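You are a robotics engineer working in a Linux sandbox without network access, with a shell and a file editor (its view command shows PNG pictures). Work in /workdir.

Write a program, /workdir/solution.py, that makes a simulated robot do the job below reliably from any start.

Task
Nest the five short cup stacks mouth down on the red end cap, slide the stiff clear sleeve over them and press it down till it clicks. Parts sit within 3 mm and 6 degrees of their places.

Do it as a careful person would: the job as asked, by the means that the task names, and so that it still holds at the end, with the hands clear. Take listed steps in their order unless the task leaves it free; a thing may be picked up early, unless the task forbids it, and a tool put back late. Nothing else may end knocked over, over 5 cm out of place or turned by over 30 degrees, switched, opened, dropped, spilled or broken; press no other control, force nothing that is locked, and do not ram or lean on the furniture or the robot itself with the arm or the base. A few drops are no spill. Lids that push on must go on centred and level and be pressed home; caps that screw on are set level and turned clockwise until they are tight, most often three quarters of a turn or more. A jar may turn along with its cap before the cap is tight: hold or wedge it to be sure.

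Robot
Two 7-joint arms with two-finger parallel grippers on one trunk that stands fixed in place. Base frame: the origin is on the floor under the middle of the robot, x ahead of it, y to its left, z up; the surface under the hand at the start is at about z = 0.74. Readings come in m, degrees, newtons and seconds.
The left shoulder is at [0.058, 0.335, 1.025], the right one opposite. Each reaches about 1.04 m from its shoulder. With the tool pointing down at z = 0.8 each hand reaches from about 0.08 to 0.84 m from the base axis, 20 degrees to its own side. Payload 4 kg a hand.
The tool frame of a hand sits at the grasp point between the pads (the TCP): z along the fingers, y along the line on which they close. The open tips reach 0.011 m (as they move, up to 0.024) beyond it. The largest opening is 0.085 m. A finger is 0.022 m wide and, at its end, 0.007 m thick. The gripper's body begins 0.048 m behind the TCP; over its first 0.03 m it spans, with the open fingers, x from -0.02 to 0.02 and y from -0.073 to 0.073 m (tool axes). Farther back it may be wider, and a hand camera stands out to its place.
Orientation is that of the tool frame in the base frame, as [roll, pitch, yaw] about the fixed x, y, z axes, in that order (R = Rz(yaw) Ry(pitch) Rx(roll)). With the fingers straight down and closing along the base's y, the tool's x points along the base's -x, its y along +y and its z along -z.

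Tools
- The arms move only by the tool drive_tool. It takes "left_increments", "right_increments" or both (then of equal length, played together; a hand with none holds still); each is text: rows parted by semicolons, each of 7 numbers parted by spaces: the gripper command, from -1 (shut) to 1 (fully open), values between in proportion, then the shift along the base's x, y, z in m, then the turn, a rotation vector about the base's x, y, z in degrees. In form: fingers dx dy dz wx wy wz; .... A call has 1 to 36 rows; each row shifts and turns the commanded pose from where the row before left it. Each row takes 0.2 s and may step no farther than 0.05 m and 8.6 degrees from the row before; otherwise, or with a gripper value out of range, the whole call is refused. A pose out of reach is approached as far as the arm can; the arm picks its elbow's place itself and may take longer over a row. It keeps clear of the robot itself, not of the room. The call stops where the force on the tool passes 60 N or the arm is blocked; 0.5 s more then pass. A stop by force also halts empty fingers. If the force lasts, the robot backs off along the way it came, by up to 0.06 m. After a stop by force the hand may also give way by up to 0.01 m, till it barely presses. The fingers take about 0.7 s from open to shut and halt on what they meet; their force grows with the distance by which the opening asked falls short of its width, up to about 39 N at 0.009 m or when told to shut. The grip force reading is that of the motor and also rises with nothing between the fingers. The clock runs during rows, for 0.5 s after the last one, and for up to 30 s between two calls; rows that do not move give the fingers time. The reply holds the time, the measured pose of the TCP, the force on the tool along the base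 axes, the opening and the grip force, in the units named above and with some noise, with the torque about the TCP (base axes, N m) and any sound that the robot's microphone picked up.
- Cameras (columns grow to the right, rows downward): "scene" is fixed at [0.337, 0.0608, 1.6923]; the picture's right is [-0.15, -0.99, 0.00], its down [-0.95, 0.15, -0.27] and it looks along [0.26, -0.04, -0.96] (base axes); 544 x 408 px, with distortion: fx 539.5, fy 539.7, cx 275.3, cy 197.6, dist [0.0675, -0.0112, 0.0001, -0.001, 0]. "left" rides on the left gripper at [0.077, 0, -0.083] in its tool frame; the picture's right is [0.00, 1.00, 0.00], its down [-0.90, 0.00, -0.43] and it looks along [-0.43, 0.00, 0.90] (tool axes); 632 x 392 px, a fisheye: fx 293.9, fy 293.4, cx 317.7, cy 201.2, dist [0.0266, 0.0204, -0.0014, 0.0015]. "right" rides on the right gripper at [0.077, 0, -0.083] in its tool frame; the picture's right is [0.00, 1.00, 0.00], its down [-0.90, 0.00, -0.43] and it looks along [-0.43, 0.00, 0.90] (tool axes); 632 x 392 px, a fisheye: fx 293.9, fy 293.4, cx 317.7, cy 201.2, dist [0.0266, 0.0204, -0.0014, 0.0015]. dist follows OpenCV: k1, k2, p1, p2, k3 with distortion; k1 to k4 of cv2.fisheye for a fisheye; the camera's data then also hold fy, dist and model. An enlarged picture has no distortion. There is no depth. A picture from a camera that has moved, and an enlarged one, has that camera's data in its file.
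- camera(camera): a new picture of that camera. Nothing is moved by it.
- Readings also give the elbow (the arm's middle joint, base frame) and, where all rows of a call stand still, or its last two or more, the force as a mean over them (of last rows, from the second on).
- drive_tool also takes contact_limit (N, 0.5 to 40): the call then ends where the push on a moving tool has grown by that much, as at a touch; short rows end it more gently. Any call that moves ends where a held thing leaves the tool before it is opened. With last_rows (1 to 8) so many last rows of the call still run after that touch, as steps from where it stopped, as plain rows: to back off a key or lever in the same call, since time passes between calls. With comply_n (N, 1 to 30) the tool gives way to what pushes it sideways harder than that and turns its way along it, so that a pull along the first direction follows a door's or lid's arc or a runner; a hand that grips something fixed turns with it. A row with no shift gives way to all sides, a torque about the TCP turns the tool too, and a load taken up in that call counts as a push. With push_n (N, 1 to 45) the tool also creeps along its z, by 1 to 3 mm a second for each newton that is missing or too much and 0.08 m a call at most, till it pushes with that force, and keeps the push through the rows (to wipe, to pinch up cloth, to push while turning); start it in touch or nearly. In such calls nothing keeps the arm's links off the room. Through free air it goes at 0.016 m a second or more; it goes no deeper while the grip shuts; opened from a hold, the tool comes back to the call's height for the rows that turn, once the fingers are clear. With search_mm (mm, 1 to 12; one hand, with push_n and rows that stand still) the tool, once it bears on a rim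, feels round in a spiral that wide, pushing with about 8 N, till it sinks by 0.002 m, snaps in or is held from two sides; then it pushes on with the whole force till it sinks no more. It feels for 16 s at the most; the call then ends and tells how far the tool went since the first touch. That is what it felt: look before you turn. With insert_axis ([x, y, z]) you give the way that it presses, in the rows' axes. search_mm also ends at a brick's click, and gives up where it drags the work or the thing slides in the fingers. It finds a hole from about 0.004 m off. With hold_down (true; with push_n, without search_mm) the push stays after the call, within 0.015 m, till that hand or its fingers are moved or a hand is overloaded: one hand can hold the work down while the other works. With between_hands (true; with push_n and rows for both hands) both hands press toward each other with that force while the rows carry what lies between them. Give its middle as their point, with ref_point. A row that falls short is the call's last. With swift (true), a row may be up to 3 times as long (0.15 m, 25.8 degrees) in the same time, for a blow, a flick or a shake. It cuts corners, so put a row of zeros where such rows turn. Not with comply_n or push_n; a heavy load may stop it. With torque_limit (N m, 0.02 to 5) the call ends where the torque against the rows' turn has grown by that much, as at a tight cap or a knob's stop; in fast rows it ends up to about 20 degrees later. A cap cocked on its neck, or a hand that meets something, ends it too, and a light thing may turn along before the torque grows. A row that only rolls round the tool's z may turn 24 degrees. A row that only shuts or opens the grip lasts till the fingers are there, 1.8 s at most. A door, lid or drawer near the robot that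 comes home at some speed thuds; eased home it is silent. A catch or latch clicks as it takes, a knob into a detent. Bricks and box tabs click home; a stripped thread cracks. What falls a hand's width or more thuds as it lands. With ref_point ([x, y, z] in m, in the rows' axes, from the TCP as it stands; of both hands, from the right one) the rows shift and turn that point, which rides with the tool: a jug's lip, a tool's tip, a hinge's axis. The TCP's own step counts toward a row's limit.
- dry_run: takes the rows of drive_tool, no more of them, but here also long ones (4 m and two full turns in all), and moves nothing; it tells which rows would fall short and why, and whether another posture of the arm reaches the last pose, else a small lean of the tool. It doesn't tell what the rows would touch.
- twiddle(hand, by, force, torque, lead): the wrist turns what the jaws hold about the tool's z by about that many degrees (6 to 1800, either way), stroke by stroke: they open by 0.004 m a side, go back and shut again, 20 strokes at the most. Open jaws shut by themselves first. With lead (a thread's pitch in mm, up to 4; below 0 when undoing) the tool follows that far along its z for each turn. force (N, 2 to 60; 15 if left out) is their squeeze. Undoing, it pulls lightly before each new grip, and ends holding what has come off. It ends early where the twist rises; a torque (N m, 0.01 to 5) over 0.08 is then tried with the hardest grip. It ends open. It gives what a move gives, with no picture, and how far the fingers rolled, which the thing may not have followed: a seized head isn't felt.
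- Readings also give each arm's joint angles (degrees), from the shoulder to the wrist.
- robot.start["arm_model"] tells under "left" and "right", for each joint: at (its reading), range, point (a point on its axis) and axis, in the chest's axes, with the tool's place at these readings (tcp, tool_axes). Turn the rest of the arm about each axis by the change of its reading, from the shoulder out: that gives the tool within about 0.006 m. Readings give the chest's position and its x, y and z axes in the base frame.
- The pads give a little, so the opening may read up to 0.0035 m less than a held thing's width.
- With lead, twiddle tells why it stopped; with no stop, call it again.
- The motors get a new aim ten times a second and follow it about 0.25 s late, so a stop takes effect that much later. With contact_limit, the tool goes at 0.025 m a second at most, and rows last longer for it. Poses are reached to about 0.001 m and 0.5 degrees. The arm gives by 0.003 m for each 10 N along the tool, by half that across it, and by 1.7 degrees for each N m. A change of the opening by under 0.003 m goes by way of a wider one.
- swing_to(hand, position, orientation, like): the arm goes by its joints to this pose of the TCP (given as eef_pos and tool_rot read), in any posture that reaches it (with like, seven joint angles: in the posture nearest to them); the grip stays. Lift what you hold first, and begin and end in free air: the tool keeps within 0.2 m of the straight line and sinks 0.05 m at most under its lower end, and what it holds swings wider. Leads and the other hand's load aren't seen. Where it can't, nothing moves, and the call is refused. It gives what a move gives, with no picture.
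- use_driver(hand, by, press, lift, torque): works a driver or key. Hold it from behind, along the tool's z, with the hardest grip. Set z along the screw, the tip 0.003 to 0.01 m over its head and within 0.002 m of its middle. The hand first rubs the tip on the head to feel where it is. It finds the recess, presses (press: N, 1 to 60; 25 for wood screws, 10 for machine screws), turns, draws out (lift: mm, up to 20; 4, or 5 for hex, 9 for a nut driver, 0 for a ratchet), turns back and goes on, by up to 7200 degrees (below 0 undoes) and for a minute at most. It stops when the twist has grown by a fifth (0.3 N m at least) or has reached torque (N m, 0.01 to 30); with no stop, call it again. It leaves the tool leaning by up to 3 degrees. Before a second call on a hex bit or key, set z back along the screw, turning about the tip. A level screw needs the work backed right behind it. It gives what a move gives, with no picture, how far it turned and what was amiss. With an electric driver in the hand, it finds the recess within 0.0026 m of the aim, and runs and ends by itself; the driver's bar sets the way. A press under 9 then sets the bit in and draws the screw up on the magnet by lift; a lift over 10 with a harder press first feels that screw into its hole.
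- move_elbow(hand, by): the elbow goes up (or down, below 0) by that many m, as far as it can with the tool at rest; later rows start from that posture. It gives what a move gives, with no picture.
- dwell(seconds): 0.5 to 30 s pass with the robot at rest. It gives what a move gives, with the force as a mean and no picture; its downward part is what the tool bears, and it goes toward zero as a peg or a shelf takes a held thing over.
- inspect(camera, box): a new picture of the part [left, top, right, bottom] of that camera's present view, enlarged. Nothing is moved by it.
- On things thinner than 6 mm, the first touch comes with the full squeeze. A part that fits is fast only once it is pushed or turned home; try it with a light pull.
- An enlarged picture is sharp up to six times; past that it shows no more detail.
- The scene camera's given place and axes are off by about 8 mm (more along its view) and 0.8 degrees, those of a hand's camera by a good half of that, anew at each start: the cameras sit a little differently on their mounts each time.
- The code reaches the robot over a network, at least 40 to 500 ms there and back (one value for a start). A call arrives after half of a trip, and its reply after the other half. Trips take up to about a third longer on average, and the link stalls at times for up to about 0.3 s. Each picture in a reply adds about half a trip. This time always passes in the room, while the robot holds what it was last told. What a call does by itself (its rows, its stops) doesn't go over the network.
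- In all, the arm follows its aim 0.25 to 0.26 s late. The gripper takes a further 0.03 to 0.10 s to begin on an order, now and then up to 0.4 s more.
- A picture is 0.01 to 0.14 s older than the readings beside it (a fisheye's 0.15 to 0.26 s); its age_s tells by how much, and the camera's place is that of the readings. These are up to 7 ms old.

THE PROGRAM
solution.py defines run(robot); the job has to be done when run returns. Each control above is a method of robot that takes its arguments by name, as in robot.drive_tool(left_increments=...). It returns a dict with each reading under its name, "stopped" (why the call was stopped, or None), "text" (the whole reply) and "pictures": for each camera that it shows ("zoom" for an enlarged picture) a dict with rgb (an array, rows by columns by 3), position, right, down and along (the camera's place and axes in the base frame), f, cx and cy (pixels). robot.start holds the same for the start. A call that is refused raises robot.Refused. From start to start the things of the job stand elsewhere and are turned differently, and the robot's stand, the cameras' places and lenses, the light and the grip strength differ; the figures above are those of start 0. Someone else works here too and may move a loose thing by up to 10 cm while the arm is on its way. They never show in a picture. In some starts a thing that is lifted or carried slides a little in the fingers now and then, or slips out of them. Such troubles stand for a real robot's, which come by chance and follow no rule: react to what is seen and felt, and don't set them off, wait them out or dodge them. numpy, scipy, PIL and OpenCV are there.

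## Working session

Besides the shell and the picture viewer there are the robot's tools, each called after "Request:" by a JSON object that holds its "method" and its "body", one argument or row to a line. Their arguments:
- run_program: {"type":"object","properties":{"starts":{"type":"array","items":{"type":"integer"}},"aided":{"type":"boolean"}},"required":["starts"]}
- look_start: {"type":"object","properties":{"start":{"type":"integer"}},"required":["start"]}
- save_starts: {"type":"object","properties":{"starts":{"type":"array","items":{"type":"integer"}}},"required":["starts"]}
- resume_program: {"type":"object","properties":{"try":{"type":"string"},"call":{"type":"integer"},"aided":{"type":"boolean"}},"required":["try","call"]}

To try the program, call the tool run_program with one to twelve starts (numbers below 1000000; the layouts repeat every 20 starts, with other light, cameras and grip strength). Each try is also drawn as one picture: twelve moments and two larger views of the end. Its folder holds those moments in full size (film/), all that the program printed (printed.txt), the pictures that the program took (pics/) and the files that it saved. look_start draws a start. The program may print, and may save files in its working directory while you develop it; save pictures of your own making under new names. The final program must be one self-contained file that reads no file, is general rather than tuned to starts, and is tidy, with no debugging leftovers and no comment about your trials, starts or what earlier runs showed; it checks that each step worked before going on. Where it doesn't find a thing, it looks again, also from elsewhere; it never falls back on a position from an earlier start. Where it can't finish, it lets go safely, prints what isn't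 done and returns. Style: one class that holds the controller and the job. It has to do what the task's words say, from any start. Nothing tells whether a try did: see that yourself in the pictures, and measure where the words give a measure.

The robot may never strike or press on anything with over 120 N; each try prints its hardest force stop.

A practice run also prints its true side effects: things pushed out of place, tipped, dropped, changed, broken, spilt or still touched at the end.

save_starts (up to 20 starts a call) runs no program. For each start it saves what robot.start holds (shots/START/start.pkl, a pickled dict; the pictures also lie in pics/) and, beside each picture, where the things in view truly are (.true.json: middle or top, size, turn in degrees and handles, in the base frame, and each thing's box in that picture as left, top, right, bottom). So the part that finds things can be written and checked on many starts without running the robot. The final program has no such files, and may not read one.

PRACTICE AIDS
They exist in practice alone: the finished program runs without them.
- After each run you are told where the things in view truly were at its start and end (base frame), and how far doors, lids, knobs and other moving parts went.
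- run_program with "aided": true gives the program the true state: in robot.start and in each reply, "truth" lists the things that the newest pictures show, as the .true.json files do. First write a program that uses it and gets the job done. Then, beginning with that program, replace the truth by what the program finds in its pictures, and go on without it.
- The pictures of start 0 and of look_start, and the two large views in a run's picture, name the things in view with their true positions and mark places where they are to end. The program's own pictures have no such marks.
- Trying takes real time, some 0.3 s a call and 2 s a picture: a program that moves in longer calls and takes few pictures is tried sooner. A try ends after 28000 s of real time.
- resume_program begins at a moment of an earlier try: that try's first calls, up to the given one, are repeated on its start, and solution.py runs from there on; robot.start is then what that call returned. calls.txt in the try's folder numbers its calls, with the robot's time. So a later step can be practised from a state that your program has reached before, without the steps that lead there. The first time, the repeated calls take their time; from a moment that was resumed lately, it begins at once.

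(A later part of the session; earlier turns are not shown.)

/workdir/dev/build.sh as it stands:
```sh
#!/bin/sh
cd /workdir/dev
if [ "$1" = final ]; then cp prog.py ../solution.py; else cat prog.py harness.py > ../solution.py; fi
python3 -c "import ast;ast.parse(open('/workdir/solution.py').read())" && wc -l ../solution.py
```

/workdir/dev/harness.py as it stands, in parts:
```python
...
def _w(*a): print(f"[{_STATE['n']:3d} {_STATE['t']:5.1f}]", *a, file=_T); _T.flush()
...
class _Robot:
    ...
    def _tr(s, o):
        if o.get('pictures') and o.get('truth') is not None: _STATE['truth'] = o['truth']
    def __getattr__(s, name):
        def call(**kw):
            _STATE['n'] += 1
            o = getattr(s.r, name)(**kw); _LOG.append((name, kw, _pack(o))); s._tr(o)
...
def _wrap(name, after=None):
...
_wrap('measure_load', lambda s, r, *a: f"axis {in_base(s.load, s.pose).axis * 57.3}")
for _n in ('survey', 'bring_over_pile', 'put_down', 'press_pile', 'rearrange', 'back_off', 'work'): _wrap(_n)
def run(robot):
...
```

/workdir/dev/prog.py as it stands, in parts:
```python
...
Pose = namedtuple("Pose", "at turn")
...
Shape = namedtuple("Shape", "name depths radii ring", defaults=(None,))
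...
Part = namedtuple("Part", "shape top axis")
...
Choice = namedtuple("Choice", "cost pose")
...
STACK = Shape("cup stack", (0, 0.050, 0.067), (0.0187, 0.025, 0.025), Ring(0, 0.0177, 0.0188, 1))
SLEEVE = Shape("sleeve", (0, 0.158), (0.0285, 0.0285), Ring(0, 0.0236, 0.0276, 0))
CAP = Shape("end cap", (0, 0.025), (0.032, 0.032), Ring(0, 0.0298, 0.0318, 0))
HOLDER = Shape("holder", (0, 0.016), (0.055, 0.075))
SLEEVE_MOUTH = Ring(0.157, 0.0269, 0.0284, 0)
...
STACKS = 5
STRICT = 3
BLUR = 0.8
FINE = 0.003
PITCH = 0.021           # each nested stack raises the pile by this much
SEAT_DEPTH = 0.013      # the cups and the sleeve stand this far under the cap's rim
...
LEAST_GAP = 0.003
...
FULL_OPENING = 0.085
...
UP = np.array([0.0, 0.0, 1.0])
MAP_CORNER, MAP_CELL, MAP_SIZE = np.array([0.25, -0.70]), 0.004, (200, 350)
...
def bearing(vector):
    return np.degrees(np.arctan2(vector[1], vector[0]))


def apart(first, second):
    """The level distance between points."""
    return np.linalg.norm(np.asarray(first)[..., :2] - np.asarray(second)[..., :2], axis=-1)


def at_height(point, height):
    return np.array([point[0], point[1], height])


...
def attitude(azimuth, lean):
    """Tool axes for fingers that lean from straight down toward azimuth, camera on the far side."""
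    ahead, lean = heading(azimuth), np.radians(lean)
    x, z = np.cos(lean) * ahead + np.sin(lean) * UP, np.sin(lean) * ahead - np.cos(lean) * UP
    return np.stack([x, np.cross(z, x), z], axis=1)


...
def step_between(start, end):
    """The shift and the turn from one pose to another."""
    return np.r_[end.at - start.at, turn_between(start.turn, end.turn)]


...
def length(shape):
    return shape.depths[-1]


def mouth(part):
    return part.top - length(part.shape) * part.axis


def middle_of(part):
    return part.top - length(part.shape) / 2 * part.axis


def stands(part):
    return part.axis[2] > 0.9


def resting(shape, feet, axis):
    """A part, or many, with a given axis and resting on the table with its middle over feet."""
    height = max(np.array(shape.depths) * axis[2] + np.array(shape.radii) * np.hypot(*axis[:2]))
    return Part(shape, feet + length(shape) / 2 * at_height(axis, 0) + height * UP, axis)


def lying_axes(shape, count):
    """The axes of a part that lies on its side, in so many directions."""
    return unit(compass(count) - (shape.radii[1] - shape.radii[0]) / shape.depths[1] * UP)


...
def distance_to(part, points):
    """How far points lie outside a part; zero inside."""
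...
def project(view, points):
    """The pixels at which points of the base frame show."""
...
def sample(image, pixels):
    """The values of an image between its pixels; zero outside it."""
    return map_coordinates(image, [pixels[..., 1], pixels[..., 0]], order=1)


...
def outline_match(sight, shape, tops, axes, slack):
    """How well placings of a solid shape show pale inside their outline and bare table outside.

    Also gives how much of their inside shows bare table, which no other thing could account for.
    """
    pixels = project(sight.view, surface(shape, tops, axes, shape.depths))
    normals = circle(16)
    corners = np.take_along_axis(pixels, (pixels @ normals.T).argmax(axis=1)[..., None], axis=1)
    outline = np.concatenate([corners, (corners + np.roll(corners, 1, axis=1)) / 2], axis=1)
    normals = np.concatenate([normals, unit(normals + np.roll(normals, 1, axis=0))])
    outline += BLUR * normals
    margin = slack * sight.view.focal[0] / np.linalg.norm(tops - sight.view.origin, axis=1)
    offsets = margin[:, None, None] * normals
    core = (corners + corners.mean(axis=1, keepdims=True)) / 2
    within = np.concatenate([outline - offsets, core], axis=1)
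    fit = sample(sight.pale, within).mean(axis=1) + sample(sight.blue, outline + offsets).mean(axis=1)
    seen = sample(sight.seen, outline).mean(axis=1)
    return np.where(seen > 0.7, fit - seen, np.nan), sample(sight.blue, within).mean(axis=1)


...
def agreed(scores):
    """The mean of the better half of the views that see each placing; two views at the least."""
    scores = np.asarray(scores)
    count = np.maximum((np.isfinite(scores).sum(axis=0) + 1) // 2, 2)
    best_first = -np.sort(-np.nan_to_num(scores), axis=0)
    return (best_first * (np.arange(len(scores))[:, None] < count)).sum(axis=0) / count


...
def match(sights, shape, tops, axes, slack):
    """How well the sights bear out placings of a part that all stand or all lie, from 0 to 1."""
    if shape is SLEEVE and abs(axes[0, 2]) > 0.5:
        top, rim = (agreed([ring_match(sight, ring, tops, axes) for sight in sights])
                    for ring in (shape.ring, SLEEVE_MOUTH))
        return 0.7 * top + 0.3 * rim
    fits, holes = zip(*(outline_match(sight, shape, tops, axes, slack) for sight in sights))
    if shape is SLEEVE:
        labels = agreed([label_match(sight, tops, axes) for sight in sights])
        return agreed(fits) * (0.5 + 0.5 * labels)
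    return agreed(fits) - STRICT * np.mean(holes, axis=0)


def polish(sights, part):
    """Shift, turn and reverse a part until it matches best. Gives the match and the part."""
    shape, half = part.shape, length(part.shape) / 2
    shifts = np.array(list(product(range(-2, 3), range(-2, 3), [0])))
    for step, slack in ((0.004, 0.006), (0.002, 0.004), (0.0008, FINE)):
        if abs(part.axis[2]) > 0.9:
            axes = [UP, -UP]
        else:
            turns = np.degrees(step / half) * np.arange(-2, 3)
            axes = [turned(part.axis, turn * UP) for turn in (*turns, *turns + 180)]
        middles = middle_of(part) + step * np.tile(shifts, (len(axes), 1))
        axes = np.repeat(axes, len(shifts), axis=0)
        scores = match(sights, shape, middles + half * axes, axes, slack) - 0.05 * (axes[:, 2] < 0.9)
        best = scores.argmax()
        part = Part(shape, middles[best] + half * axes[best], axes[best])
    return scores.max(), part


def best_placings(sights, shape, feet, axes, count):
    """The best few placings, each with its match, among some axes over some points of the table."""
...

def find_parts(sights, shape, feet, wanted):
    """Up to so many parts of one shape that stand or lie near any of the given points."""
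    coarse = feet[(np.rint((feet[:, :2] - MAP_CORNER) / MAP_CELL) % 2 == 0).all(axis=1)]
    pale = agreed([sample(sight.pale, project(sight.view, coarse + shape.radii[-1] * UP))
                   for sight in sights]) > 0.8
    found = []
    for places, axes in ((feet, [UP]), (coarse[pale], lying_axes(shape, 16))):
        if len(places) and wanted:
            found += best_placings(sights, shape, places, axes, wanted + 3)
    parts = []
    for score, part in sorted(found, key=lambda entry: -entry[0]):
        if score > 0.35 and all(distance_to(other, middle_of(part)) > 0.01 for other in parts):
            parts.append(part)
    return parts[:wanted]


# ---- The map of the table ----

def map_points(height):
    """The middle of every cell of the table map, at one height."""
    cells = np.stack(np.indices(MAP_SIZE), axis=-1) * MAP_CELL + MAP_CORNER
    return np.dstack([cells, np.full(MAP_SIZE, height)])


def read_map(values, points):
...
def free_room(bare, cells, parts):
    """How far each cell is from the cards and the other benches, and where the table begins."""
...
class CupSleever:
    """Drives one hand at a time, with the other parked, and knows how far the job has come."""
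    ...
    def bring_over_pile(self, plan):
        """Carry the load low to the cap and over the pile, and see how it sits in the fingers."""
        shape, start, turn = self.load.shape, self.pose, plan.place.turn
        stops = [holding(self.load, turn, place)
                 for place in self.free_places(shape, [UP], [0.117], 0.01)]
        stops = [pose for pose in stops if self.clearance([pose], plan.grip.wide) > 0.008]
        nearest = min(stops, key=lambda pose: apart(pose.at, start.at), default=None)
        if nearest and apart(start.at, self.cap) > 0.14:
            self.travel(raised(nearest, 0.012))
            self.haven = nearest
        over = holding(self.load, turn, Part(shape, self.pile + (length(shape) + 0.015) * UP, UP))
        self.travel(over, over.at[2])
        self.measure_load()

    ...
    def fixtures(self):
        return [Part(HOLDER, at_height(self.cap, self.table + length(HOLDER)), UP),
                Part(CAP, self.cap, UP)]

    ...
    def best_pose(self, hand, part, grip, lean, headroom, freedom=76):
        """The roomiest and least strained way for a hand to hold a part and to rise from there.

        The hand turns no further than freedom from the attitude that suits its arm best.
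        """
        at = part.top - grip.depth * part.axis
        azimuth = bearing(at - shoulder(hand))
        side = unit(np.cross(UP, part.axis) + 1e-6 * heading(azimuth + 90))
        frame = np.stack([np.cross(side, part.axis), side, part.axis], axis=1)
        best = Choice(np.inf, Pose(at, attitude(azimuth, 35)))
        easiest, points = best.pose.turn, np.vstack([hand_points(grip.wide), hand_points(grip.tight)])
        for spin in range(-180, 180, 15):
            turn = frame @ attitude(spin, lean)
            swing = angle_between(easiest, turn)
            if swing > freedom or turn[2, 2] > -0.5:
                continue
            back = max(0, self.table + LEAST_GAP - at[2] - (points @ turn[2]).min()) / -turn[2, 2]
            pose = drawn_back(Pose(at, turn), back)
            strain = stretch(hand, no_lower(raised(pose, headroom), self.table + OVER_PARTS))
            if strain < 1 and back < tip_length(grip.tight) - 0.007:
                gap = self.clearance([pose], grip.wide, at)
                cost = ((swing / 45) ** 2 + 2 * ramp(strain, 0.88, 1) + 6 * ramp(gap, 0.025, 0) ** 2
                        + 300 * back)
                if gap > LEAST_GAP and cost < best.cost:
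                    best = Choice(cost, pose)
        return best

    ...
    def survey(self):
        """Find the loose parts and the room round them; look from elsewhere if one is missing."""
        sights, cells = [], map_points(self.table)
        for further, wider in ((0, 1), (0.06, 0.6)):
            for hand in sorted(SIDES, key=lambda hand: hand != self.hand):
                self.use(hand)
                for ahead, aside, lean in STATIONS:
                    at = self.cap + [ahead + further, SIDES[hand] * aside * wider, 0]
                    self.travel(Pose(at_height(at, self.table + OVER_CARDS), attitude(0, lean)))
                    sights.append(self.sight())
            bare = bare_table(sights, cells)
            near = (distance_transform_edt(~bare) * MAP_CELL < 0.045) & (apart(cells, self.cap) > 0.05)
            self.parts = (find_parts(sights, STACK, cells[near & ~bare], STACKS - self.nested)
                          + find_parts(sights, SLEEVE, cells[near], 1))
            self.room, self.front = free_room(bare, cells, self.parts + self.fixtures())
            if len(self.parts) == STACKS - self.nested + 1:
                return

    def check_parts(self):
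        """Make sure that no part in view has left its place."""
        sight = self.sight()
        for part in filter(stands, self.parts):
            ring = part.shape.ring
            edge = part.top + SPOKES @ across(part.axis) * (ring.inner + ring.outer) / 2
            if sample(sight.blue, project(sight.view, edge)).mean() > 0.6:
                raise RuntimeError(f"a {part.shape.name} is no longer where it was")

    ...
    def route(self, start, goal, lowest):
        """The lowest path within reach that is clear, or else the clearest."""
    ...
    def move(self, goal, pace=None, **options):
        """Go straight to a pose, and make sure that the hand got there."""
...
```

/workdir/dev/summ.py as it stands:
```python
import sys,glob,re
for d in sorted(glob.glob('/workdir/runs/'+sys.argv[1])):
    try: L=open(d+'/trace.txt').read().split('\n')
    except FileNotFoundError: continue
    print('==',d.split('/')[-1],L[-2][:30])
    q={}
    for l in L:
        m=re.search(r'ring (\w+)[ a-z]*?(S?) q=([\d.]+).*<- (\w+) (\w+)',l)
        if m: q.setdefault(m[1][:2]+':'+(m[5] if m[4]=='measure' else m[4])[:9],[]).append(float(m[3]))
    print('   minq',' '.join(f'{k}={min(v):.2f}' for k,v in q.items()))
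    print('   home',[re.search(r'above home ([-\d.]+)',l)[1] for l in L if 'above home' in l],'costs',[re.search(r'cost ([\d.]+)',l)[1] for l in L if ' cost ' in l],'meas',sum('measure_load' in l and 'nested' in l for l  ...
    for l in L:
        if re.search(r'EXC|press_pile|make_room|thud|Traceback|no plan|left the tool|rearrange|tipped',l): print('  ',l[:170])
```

View /workdir/dev/a.png

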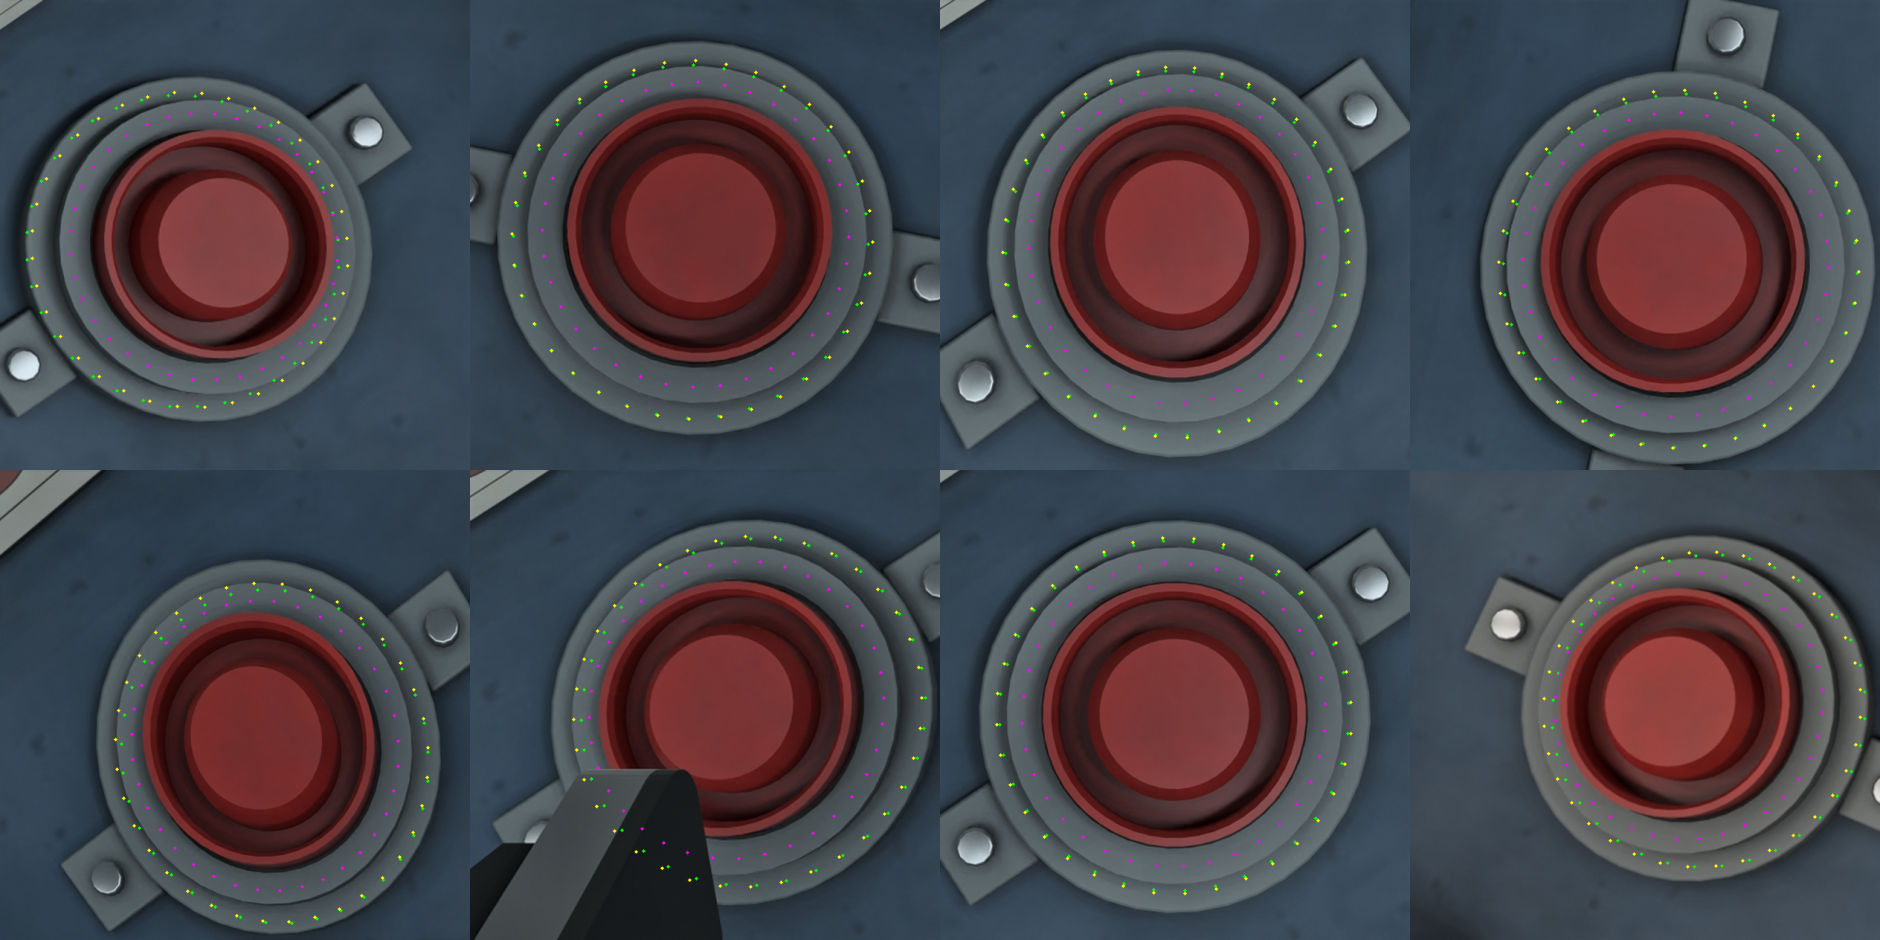

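```bash
cd /workdir/dev; python3 - <<'E'
s=open('prog.py').read()
def rep(a,b,n=1):
    global s
    assert s.count(a)==n,(s.count(a),a)
    s=s.replace(a,b)
def block(start,end,new):
    global s
    i=s.index(start); j=s.index(end,i)
    s=s[:i]+new+s[j:]
rep('STRICT = 3\nBLUR = 0.8\nFINE = 0.003\n','')
rep('(0.0008, FINE)','(0.0008, 0.003)')
rep('STRICT * np.mean','3 * np.mean')
rep('''    outline += BLUR * normals
''','''    outline += 0.8 * normals    # blur spreads bright things by about a pixel
''')
block('def find_parts(','# ---- The map of the table','''def find_parts(sights, shape, feet, wanted):
    """The likeliest placings, each with its match, of so many parts near some points of the table."""
    found = list(best_placings(sights, shape, feet, [UP], wanted + 3))
    if sum(score > 0.7 for score, _ in found) < wanted:
        feet = feet[(np.rint((feet[:, :2] - MAP_CORNER) / MAP_CELL) % 2 == 0).all(axis=1)]
        pale = agreed([sample(sight.pale, project(sight.view, feet + shape.radii[-1] * UP))
                       for sight in sights])
        feet = feet[pale >= min(0.8, pale.max())]
        found += best_placings(sights, shape, feet, lying_axes(shape, 16), wanted + 3)
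    return found


def choose_parts(found, wanted):
    """The best placings that do not overlap, no more of each shape than are wanted."""
    parts = []
    for score, part in sorted(found, key=lambda entry: -entry[0]):
        core = np.linspace(part.top, mouth(part), 7)
        if (score > 0.45 and sum(other.shape is part.shape for other in parts) < wanted[part.shape]
                and all(distance_to(other, core[1:-1]).min() > 0.008 for other in parts)):
            parts.append(part)
    return parts


''')
block('''            self.parts = (find_parts(''','''    def check_parts(''','''            found = (find_parts(sights, STACK, cells[near & ~bare], wanted[STACK])
                     + find_parts(sights, SLEEVE, cells[near], wanted[SLEEVE]))
            self.parts = choose_parts(found, wanted)
            self.room, self.front = free_room(bare, cells, self.parts + self.fixtures())
            if sum(map(stands, self.parts)) == sum(wanted.values()):
                return

''')
rep('''        sights, cells = [], map_points(self.table)
''','''        sights, cells = [], map_points(self.table)
        wanted = {STACK: STACKS - self.nested, SLEEVE: 1}
''')
rep('''look from elsewhere if one is missing."""''','''look again unless all of them stand."""''')
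rep('''HOLDER = Shape("holder", (0, 0.016), (0.055, 0.075))''','''COLLAR = Shape("holder's collar", (0, 0.016), (0.044, 0.044))
FLANGE = Shape("holder's flange and lugs", (0, 0.005), (0.072, 0.072))''')
rep('''        return [Part(HOLDER, at_height(self.cap, self.table + length(HOLDER)), UP),
                Part(CAP, self.cap, UP)]''','''        return [resting(shape, at_height(self.cap, self.table), UP) for shape in (CAP, COLLAR, FLANGE)]''')
rep('''            back = max(0, self.table + LEAST_GAP - at[2] - (points @ turn[2]).min()) / -turn[2, 2]
''','''            back = max(0, floor - at[2] - (points @ turn[2]).min()) / -turn[2, 2]
''')
rep('''        best = Choice(np.inf, Pose(at, attitude(azimuth, 35)))
''','''        floor = self.table + 0.0035 + length(FLANGE) * (apart(at, self.cap) < 0.12)
        best = Choice(np.inf, Pose(at, attitude(azimuth, 35)))
''')
rep('[0.117], 0.01','[0.112], 0.01')
open('prog.py','w').write(s)
E
cat > exp_drop.py <<'E'

import random as _random
_tv = CupSleever.travel; _DROPS = {'n': 0, 'done': set()}
def _travel(self, goal, lowest=0.0):
    if self.load and lowest > 0 and _sys._getframe(1).f_code.co_name == 'bring_over_pile':
        rnd = _random.Random(int(self.robot.start['left_eef_pos'][0] * 1e4) * 10 + self.nested)
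        if self.nested not in _DROPS['done'] and rnd.random() < PDROP[self.nested]:
            _DROPS['done'].add(self.nested)
            for pose in self.route(self.pose, goal, lowest)[:-1]: self.move(pose)
            step = step_between(self.pose, goal); n = int(max(np.linalg.norm(step[:3]) / 0.025, np.linalg.norm(step[3:]) / 7)) + 1
            k = rnd.randrange(1, n + 1); f = lambda w: 2 * w / FULL_OPENING - 1
            rows = [(f(self.opening if i < k else self.grip.wide), *(step / n * (i < n))) for i in range(n + 2)]
            self.readings = self.robot.drive_tool(**{self.hand + '_increments': '; '.join(' '.join(f'{v:.5f}' for v in r) for r in rows)})
            _w('   DROPPED', self.load.shape.name, 'row', k, 'of', n, 'on', self.nested); self.opening = self.grip.wide; self.load = None
            raise RuntimeError('dropped on purpose')
    return _tv(self, goal, lowest)
CupSleever.travel = _travel
PDROP = [0.5] * 6
E
python3 - <<'E'
h=open('/workdir/dev/harness.py').read()
h=h.replace("for _n in ('survey', ","""_wrap('survey', lambda s, r, *a: 'SEEN ' + ' '.join(f"{p.shape.name[0]}{np.round(middle_of(p) * 1e3).astype(int)}@{bearing(p.axis):.0f}/{p.axis[2]:.1f}" for p in s.parts if not stands(p)) + f' n={len(s.parts)} TRUE ' + ' '.join(f"{t['name'][0]}{t['centre']}/{t['tilt']}" for t in _STATE['all'].values() if t['tilt'] > 2))
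_sv = CupSleever.survey
def _survey(self):
    _STATE['all'] = {}; return _sv(self)
CupSleever.survey = _survey
for _n in (""")
h=h.replace("""_STATE['truth'] = o['truth']
""","""
            _STATE['truth'] = o['truth']
            _STATE.setdefault('all', {}).update({tuple(np.round(t['centre'], 2)): t for t in o['truth'] if 'five' in t['name'] or 'clear' in t['name']})
""")
open('/workdir/dev/harness.py','w').write(h)
E
sed -i 's/rearrange|tipped/DROPPED|tipped|SEEN .*TRUE ./; s/l\[:170\]/l[:230]/; s/|thud//' summ.py
./build.sh; cat exp_drop.py >> ../solution.py; grep -n HOLDER prog.py
```

```text
1297 ../solution.py
```

Request:
{"method": "run_program", "body": {
  "starts": [0,1,5,9],
  "aided": true
}}

```text
start 0: the program ran to its end; ended at 2193 s after 923 calls; force stops 0; side effects: none; picture: runs/013_start0/film.png
truly, at the start (base frame, m): five-cup stack middle [0.602, 0.177, 0.773], turned 136.0 degrees; five-cup stack middle [0.647, 0.308, 0.773], turned -174.0 degrees; five-cup stack middle [0.711, 0.078, 0.773], turned 66.0 degrees; five-cup stack middle [0.76, 0.278, 0.773], turned -32.0 degrees; five-cup stack middle [0.576, 0.086, 0.773], turned 95.0 degrees; stiff clear sleeve middle [0.574, -0.223, 0.819], turned 109.0 degrees; red scrap tray middle [0.385, 0.49, 0.751], turned -90.0 degrees; red sleeve end cap middle [0.67, -0.015, 0.756], turned -90.0 degrees; brass cone nut middle [0.385, 0.61, 0.861], turned -90.0 degrees; nylon pilot cone middle [0.385, 0.61, 0.835], turned -90.0 degrees
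truly, at the end (base frame, m): five-cup stack middle [0.67, -0.017, 0.827], turned 65.0 degrees; five-cup stack middle [0.55, 0.072, 0.763], turned -128.0 degrees; five-cup stack middle [0.751, 0.014, 0.763], turned 8.0 degrees; five-cup stack middle [0.67, -0.016, 0.806], turned -63.0 degrees; five-cup stack middle [0.67, -0.016, 0.785], turned 65.0 degrees; stiff clear sleeve middle [0.574, -0.223, 0.819], turned 109.0 degrees; brass cone nut middle [0.385, 0.61, 0.861], turned -90.0 degrees; nylon pilot cone middle [0.385, 0.61, 0.835], turned -90.0 degrees; new curling die middle [0.385, 0.61, 0.81], turned -90.0 degrees; red scrap tray middle [0.385, 0.49, 0.751], turned -90.0 degrees; red hose plug middle [0.415, -0.562, 0.748], turned -180.0 degrees; blue hose plug middle [0.495, -0.557, 0.748], turned -180.0 degrees; yellow hose plug middle [0.335, -0.552, 0.748], turned -180.0 degrees; curling punch leaflet middle [0.653, 0.65, 0.873], turned -90.0 degrees; worn curling die middle [0.385, 0.715, 0.748], turned -78.0 degrees
Setback: dropped on purpose.
Setback: dropped on purpose.
Setback: dropped on purpose.
Setback: a cup stack is no longer where it was.
Setback: the left hand fell short of its goal.
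Setback: the left hand fell short of its goal.
Setback: the left hand fell short of its goal.
Setback: the left hand fell short of its goal.
Setback: the left hand fell short of its goal.
Setback: the left hand fell short of its goal.
Setback: the left hand fell short of its goal.
Setback: the left hand fell short of its goal.
Setback: the left hand fell short of its goal.
Setback: the left hand fell short of its goal.
Setback: the left hand fell short of its goal.
Setback: the left hand fell short of its goal.
Setback: the left hand fell short of its goal.
Setback: the left hand fell short of its goal.
Not done: 3 of 5 stacks are nested and the sleeve is not on.

start 1: the program ran to its end; ended at 838 s after 382 calls; force stops 0; side effects: none; picture: runs/013_start1/film.png
truly, at the start (base frame, m): five-cup stack middle [0.564, 0.273, 0.773], turned -15.0 degrees; five-cup stack middle [0.586, 0.378, 0.773], turned 68.0 degrees; five-cup stack middle [0.731, 0.2, 0.773], turned -29.0 degrees; five-cup stack middle [0.675, 0.407, 0.773], turned -91.0 degrees; five-cup stack middle [0.614, 0.128, 0.773], turned 29.0 degrees; stiff clear sleeve middle [0.727, -0.112, 0.819], turned -141.0 degrees; red sleeve end cap middle [0.72, 0.085, 0.756], turned -90.0 degrees; red scrap tray middle [0.435, 0.59, 0.751], turned -90.0 degrees
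truly, at the end (base frame, m): five-cup stack middle [0.72, 0.086, 0.806], turned -28.0 degrees; five-cup stack middle [0.72, 0.086, 0.827], turned 40.0 degrees; five-cup stack middle [0.72, 0.086, 0.785], turned -37.0 degrees; five-cup stack middle [0.72, 0.086, 0.848], turned -117.0 degrees; five-cup stack middle [0.72, 0.086, 0.869], turned -4.0 degrees; stiff clear sleeve middle [0.72, 0.085, 0.831], turned -127.0 degrees; red hose plug middle [0.465, -0.462, 0.748], turned -180.0 degrees; yellow hose plug middle [0.385, -0.452, 0.748], turned -180.0 degrees; blue hose plug middle [0.545, -0.457, 0.748], turned -180.0 degrees; red scrap tray middle [0.435, 0.59, 0.751], turned -90.0 degrees
Setback: dropped on purpose.
Setback: dropped on purpose.
Done: five stacks are nested on the cap and the sleeve has clicked home.

start 5: the program ran to its end; ended at 2168 s after 881 calls; force stops 0; side effects: none; picture: runs/013_start5/film.png
truly, at the start (base frame, m): five-cup stack middle [0.545, 0.121, 0.773], turned -4.0 degrees; five-cup stack middle [0.657, 0.187, 0.773], turned -139.0 degrees; five-cup stack middle [0.554, -0.035, 0.773], turned 30.0 degrees; five-cup stack middle [0.653, 0.088, 0.773], turned -167.0 degrees; five-cup stack middle [0.552, -0.296, 0.773], turned 141.0 degrees; stiff clear sleeve middle [0.669, -0.219, 0.819], turned 50.0 degrees; blue hose plug middle [0.495, -0.607, 0.748], turned -180.0 degrees; red hose plug middle [0.415, -0.612, 0.748], turned -180.0 degrees; yellow hose plug middle [0.335, -0.602, 0.748], turned -180.0 degrees; red sleeve end cap middle [0.67, -0.065, 0.756], turned -90.0 degrees
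truly, at the end (base frame, m): five-cup stack middle [0.67, -0.064, 0.869], turned -125.0 degrees; five-cup stack middle [0.67, -0.063, 0.827], turned -158.0 degrees; five-cup stack middle [0.67, -0.064, 0.785], turned 23.0 degrees; five-cup stack middle [0.67, -0.063, 0.806], turned -180.0 degrees; five-cup stack middle [0.67, -0.063, 0.848], turned -59.0 degrees; stiff clear sleeve middle [0.668, -0.171, 0.779], turned -17.0 degrees; brass cone nut middle [0.385, 0.56, 0.861], turned -90.0 degrees; nylon pilot cone middle [0.385, 0.56, 0.835], turned -90.0 degrees; new curling die middle [0.385, 0.56, 0.81], turned -90.0 degrees; red scrap tray middle [0.385, 0.44, 0.751], turned -90.0 degrees; curling punch leaflet middle [0.653, 0.6, 0.873], turned -90.0 degrees; red hose plug middle [0.415, -0.612, 0.748], turned -180.0 degrees; blue hose plug middle [0.495, -0.607, 0.748], turned -180.0 degrees; yellow hose plug middle [0.335, -0.602, 0.748], turned -180.0 degrees; worn curling die middle [0.385, 0.665, 0.748], turned -78.0 degrees
Setback: dropped on purpose.
Setback: dropped on purpose.
Setback: dropped on purpose.
Setback: dropped on purpose.
Setback: a sleeve is missing.
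Setback: a sleeve is missing.
Setback: a sleeve is missing.
Setback: a sleeve is missing.
Setback: a sleeve is missing.
Setback: a sleeve is missing.
Setback: a sleeve is missing.
Setback: a sleeve is missing.
Setback: a sleeve is missing.
Setback: a sleeve is missing.
Setback: a sleeve is missing.
Setback: a sleeve is missing.
Setback: a sleeve is missing.
Not done: 5 of 5 stacks are nested and the sleeve is not on.

start 9: the program ran to its end; ended at 661 s after 347 calls; force stops 0; side effects: none; picture: runs/013_start9/film.png
truly, at the start (base frame, m): five-cup stack middle [0.565, -0.003, 0.773], turned -173.0 degrees; five-cup stack middle [0.524, 0.11, 0.773], turned -136.0 degrees; five-cup stack middle [0.635, 0.071, 0.773], turned 6.0 degrees; five-cup stack middle [0.58, 0.227, 0.773], turned -92.0 degrees; five-cup stack middle [0.529, -0.094, 0.773], turned -54.0 degrees; stiff clear sleeve middle [0.652, -0.224, 0.819], turned -127.0 degrees; red sleeve end cap middle [0.67, -0.065, 0.756], turned -90.0 degrees
truly, at the end (base frame, m): five-cup stack middle [0.67, -0.063, 0.827], turned -150.0 degrees; five-cup stack middle [0.67, -0.063, 0.848], turned -142.0 degrees; five-cup stack middle [0.67, -0.064, 0.785], turned -33.0 degrees; five-cup stack middle [0.671, -0.064, 0.869], turned 120.0 degrees; five-cup stack middle [0.67, -0.064, 0.806], turned -54.0 degrees; stiff clear sleeve middle [0.67, -0.065, 0.831], turned -116.0 degrees; brass cone nut middle [0.385, 0.56, 0.861], turned -90.0 degrees; nylon pilot cone middle [0.385, 0.56, 0.835], turned -90.0 degrees; new curling die middle [0.385, 0.56, 0.81], turned -90.0 degrees; red scrap tray middle [0.385, 0.44, 0.751], turned -90.0 degrees; curling punch leaflet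 middle [0.654, 0.6, 0.873], turned -90.0 degrees; red hose plug middle [0.415, -0.612, 0.748], turned -180.0 degrees; blue hose plug middle [0.495, -0.607, 0.748], turned -180.0 degrees; yellow hose plug middle [0.335, -0.602, 0.748], turned -180.0 degrees; worn curling die middle [0.385, 0.665, 0.748], turned -78.0 degrees
Setback: a cup stack is no longer where it was.
Setback: dropped on purpose.
Setback: the cup stack slipped out of the fingers.
Done: five stacks are nested on the cap and the sleeve has clicked home.
```

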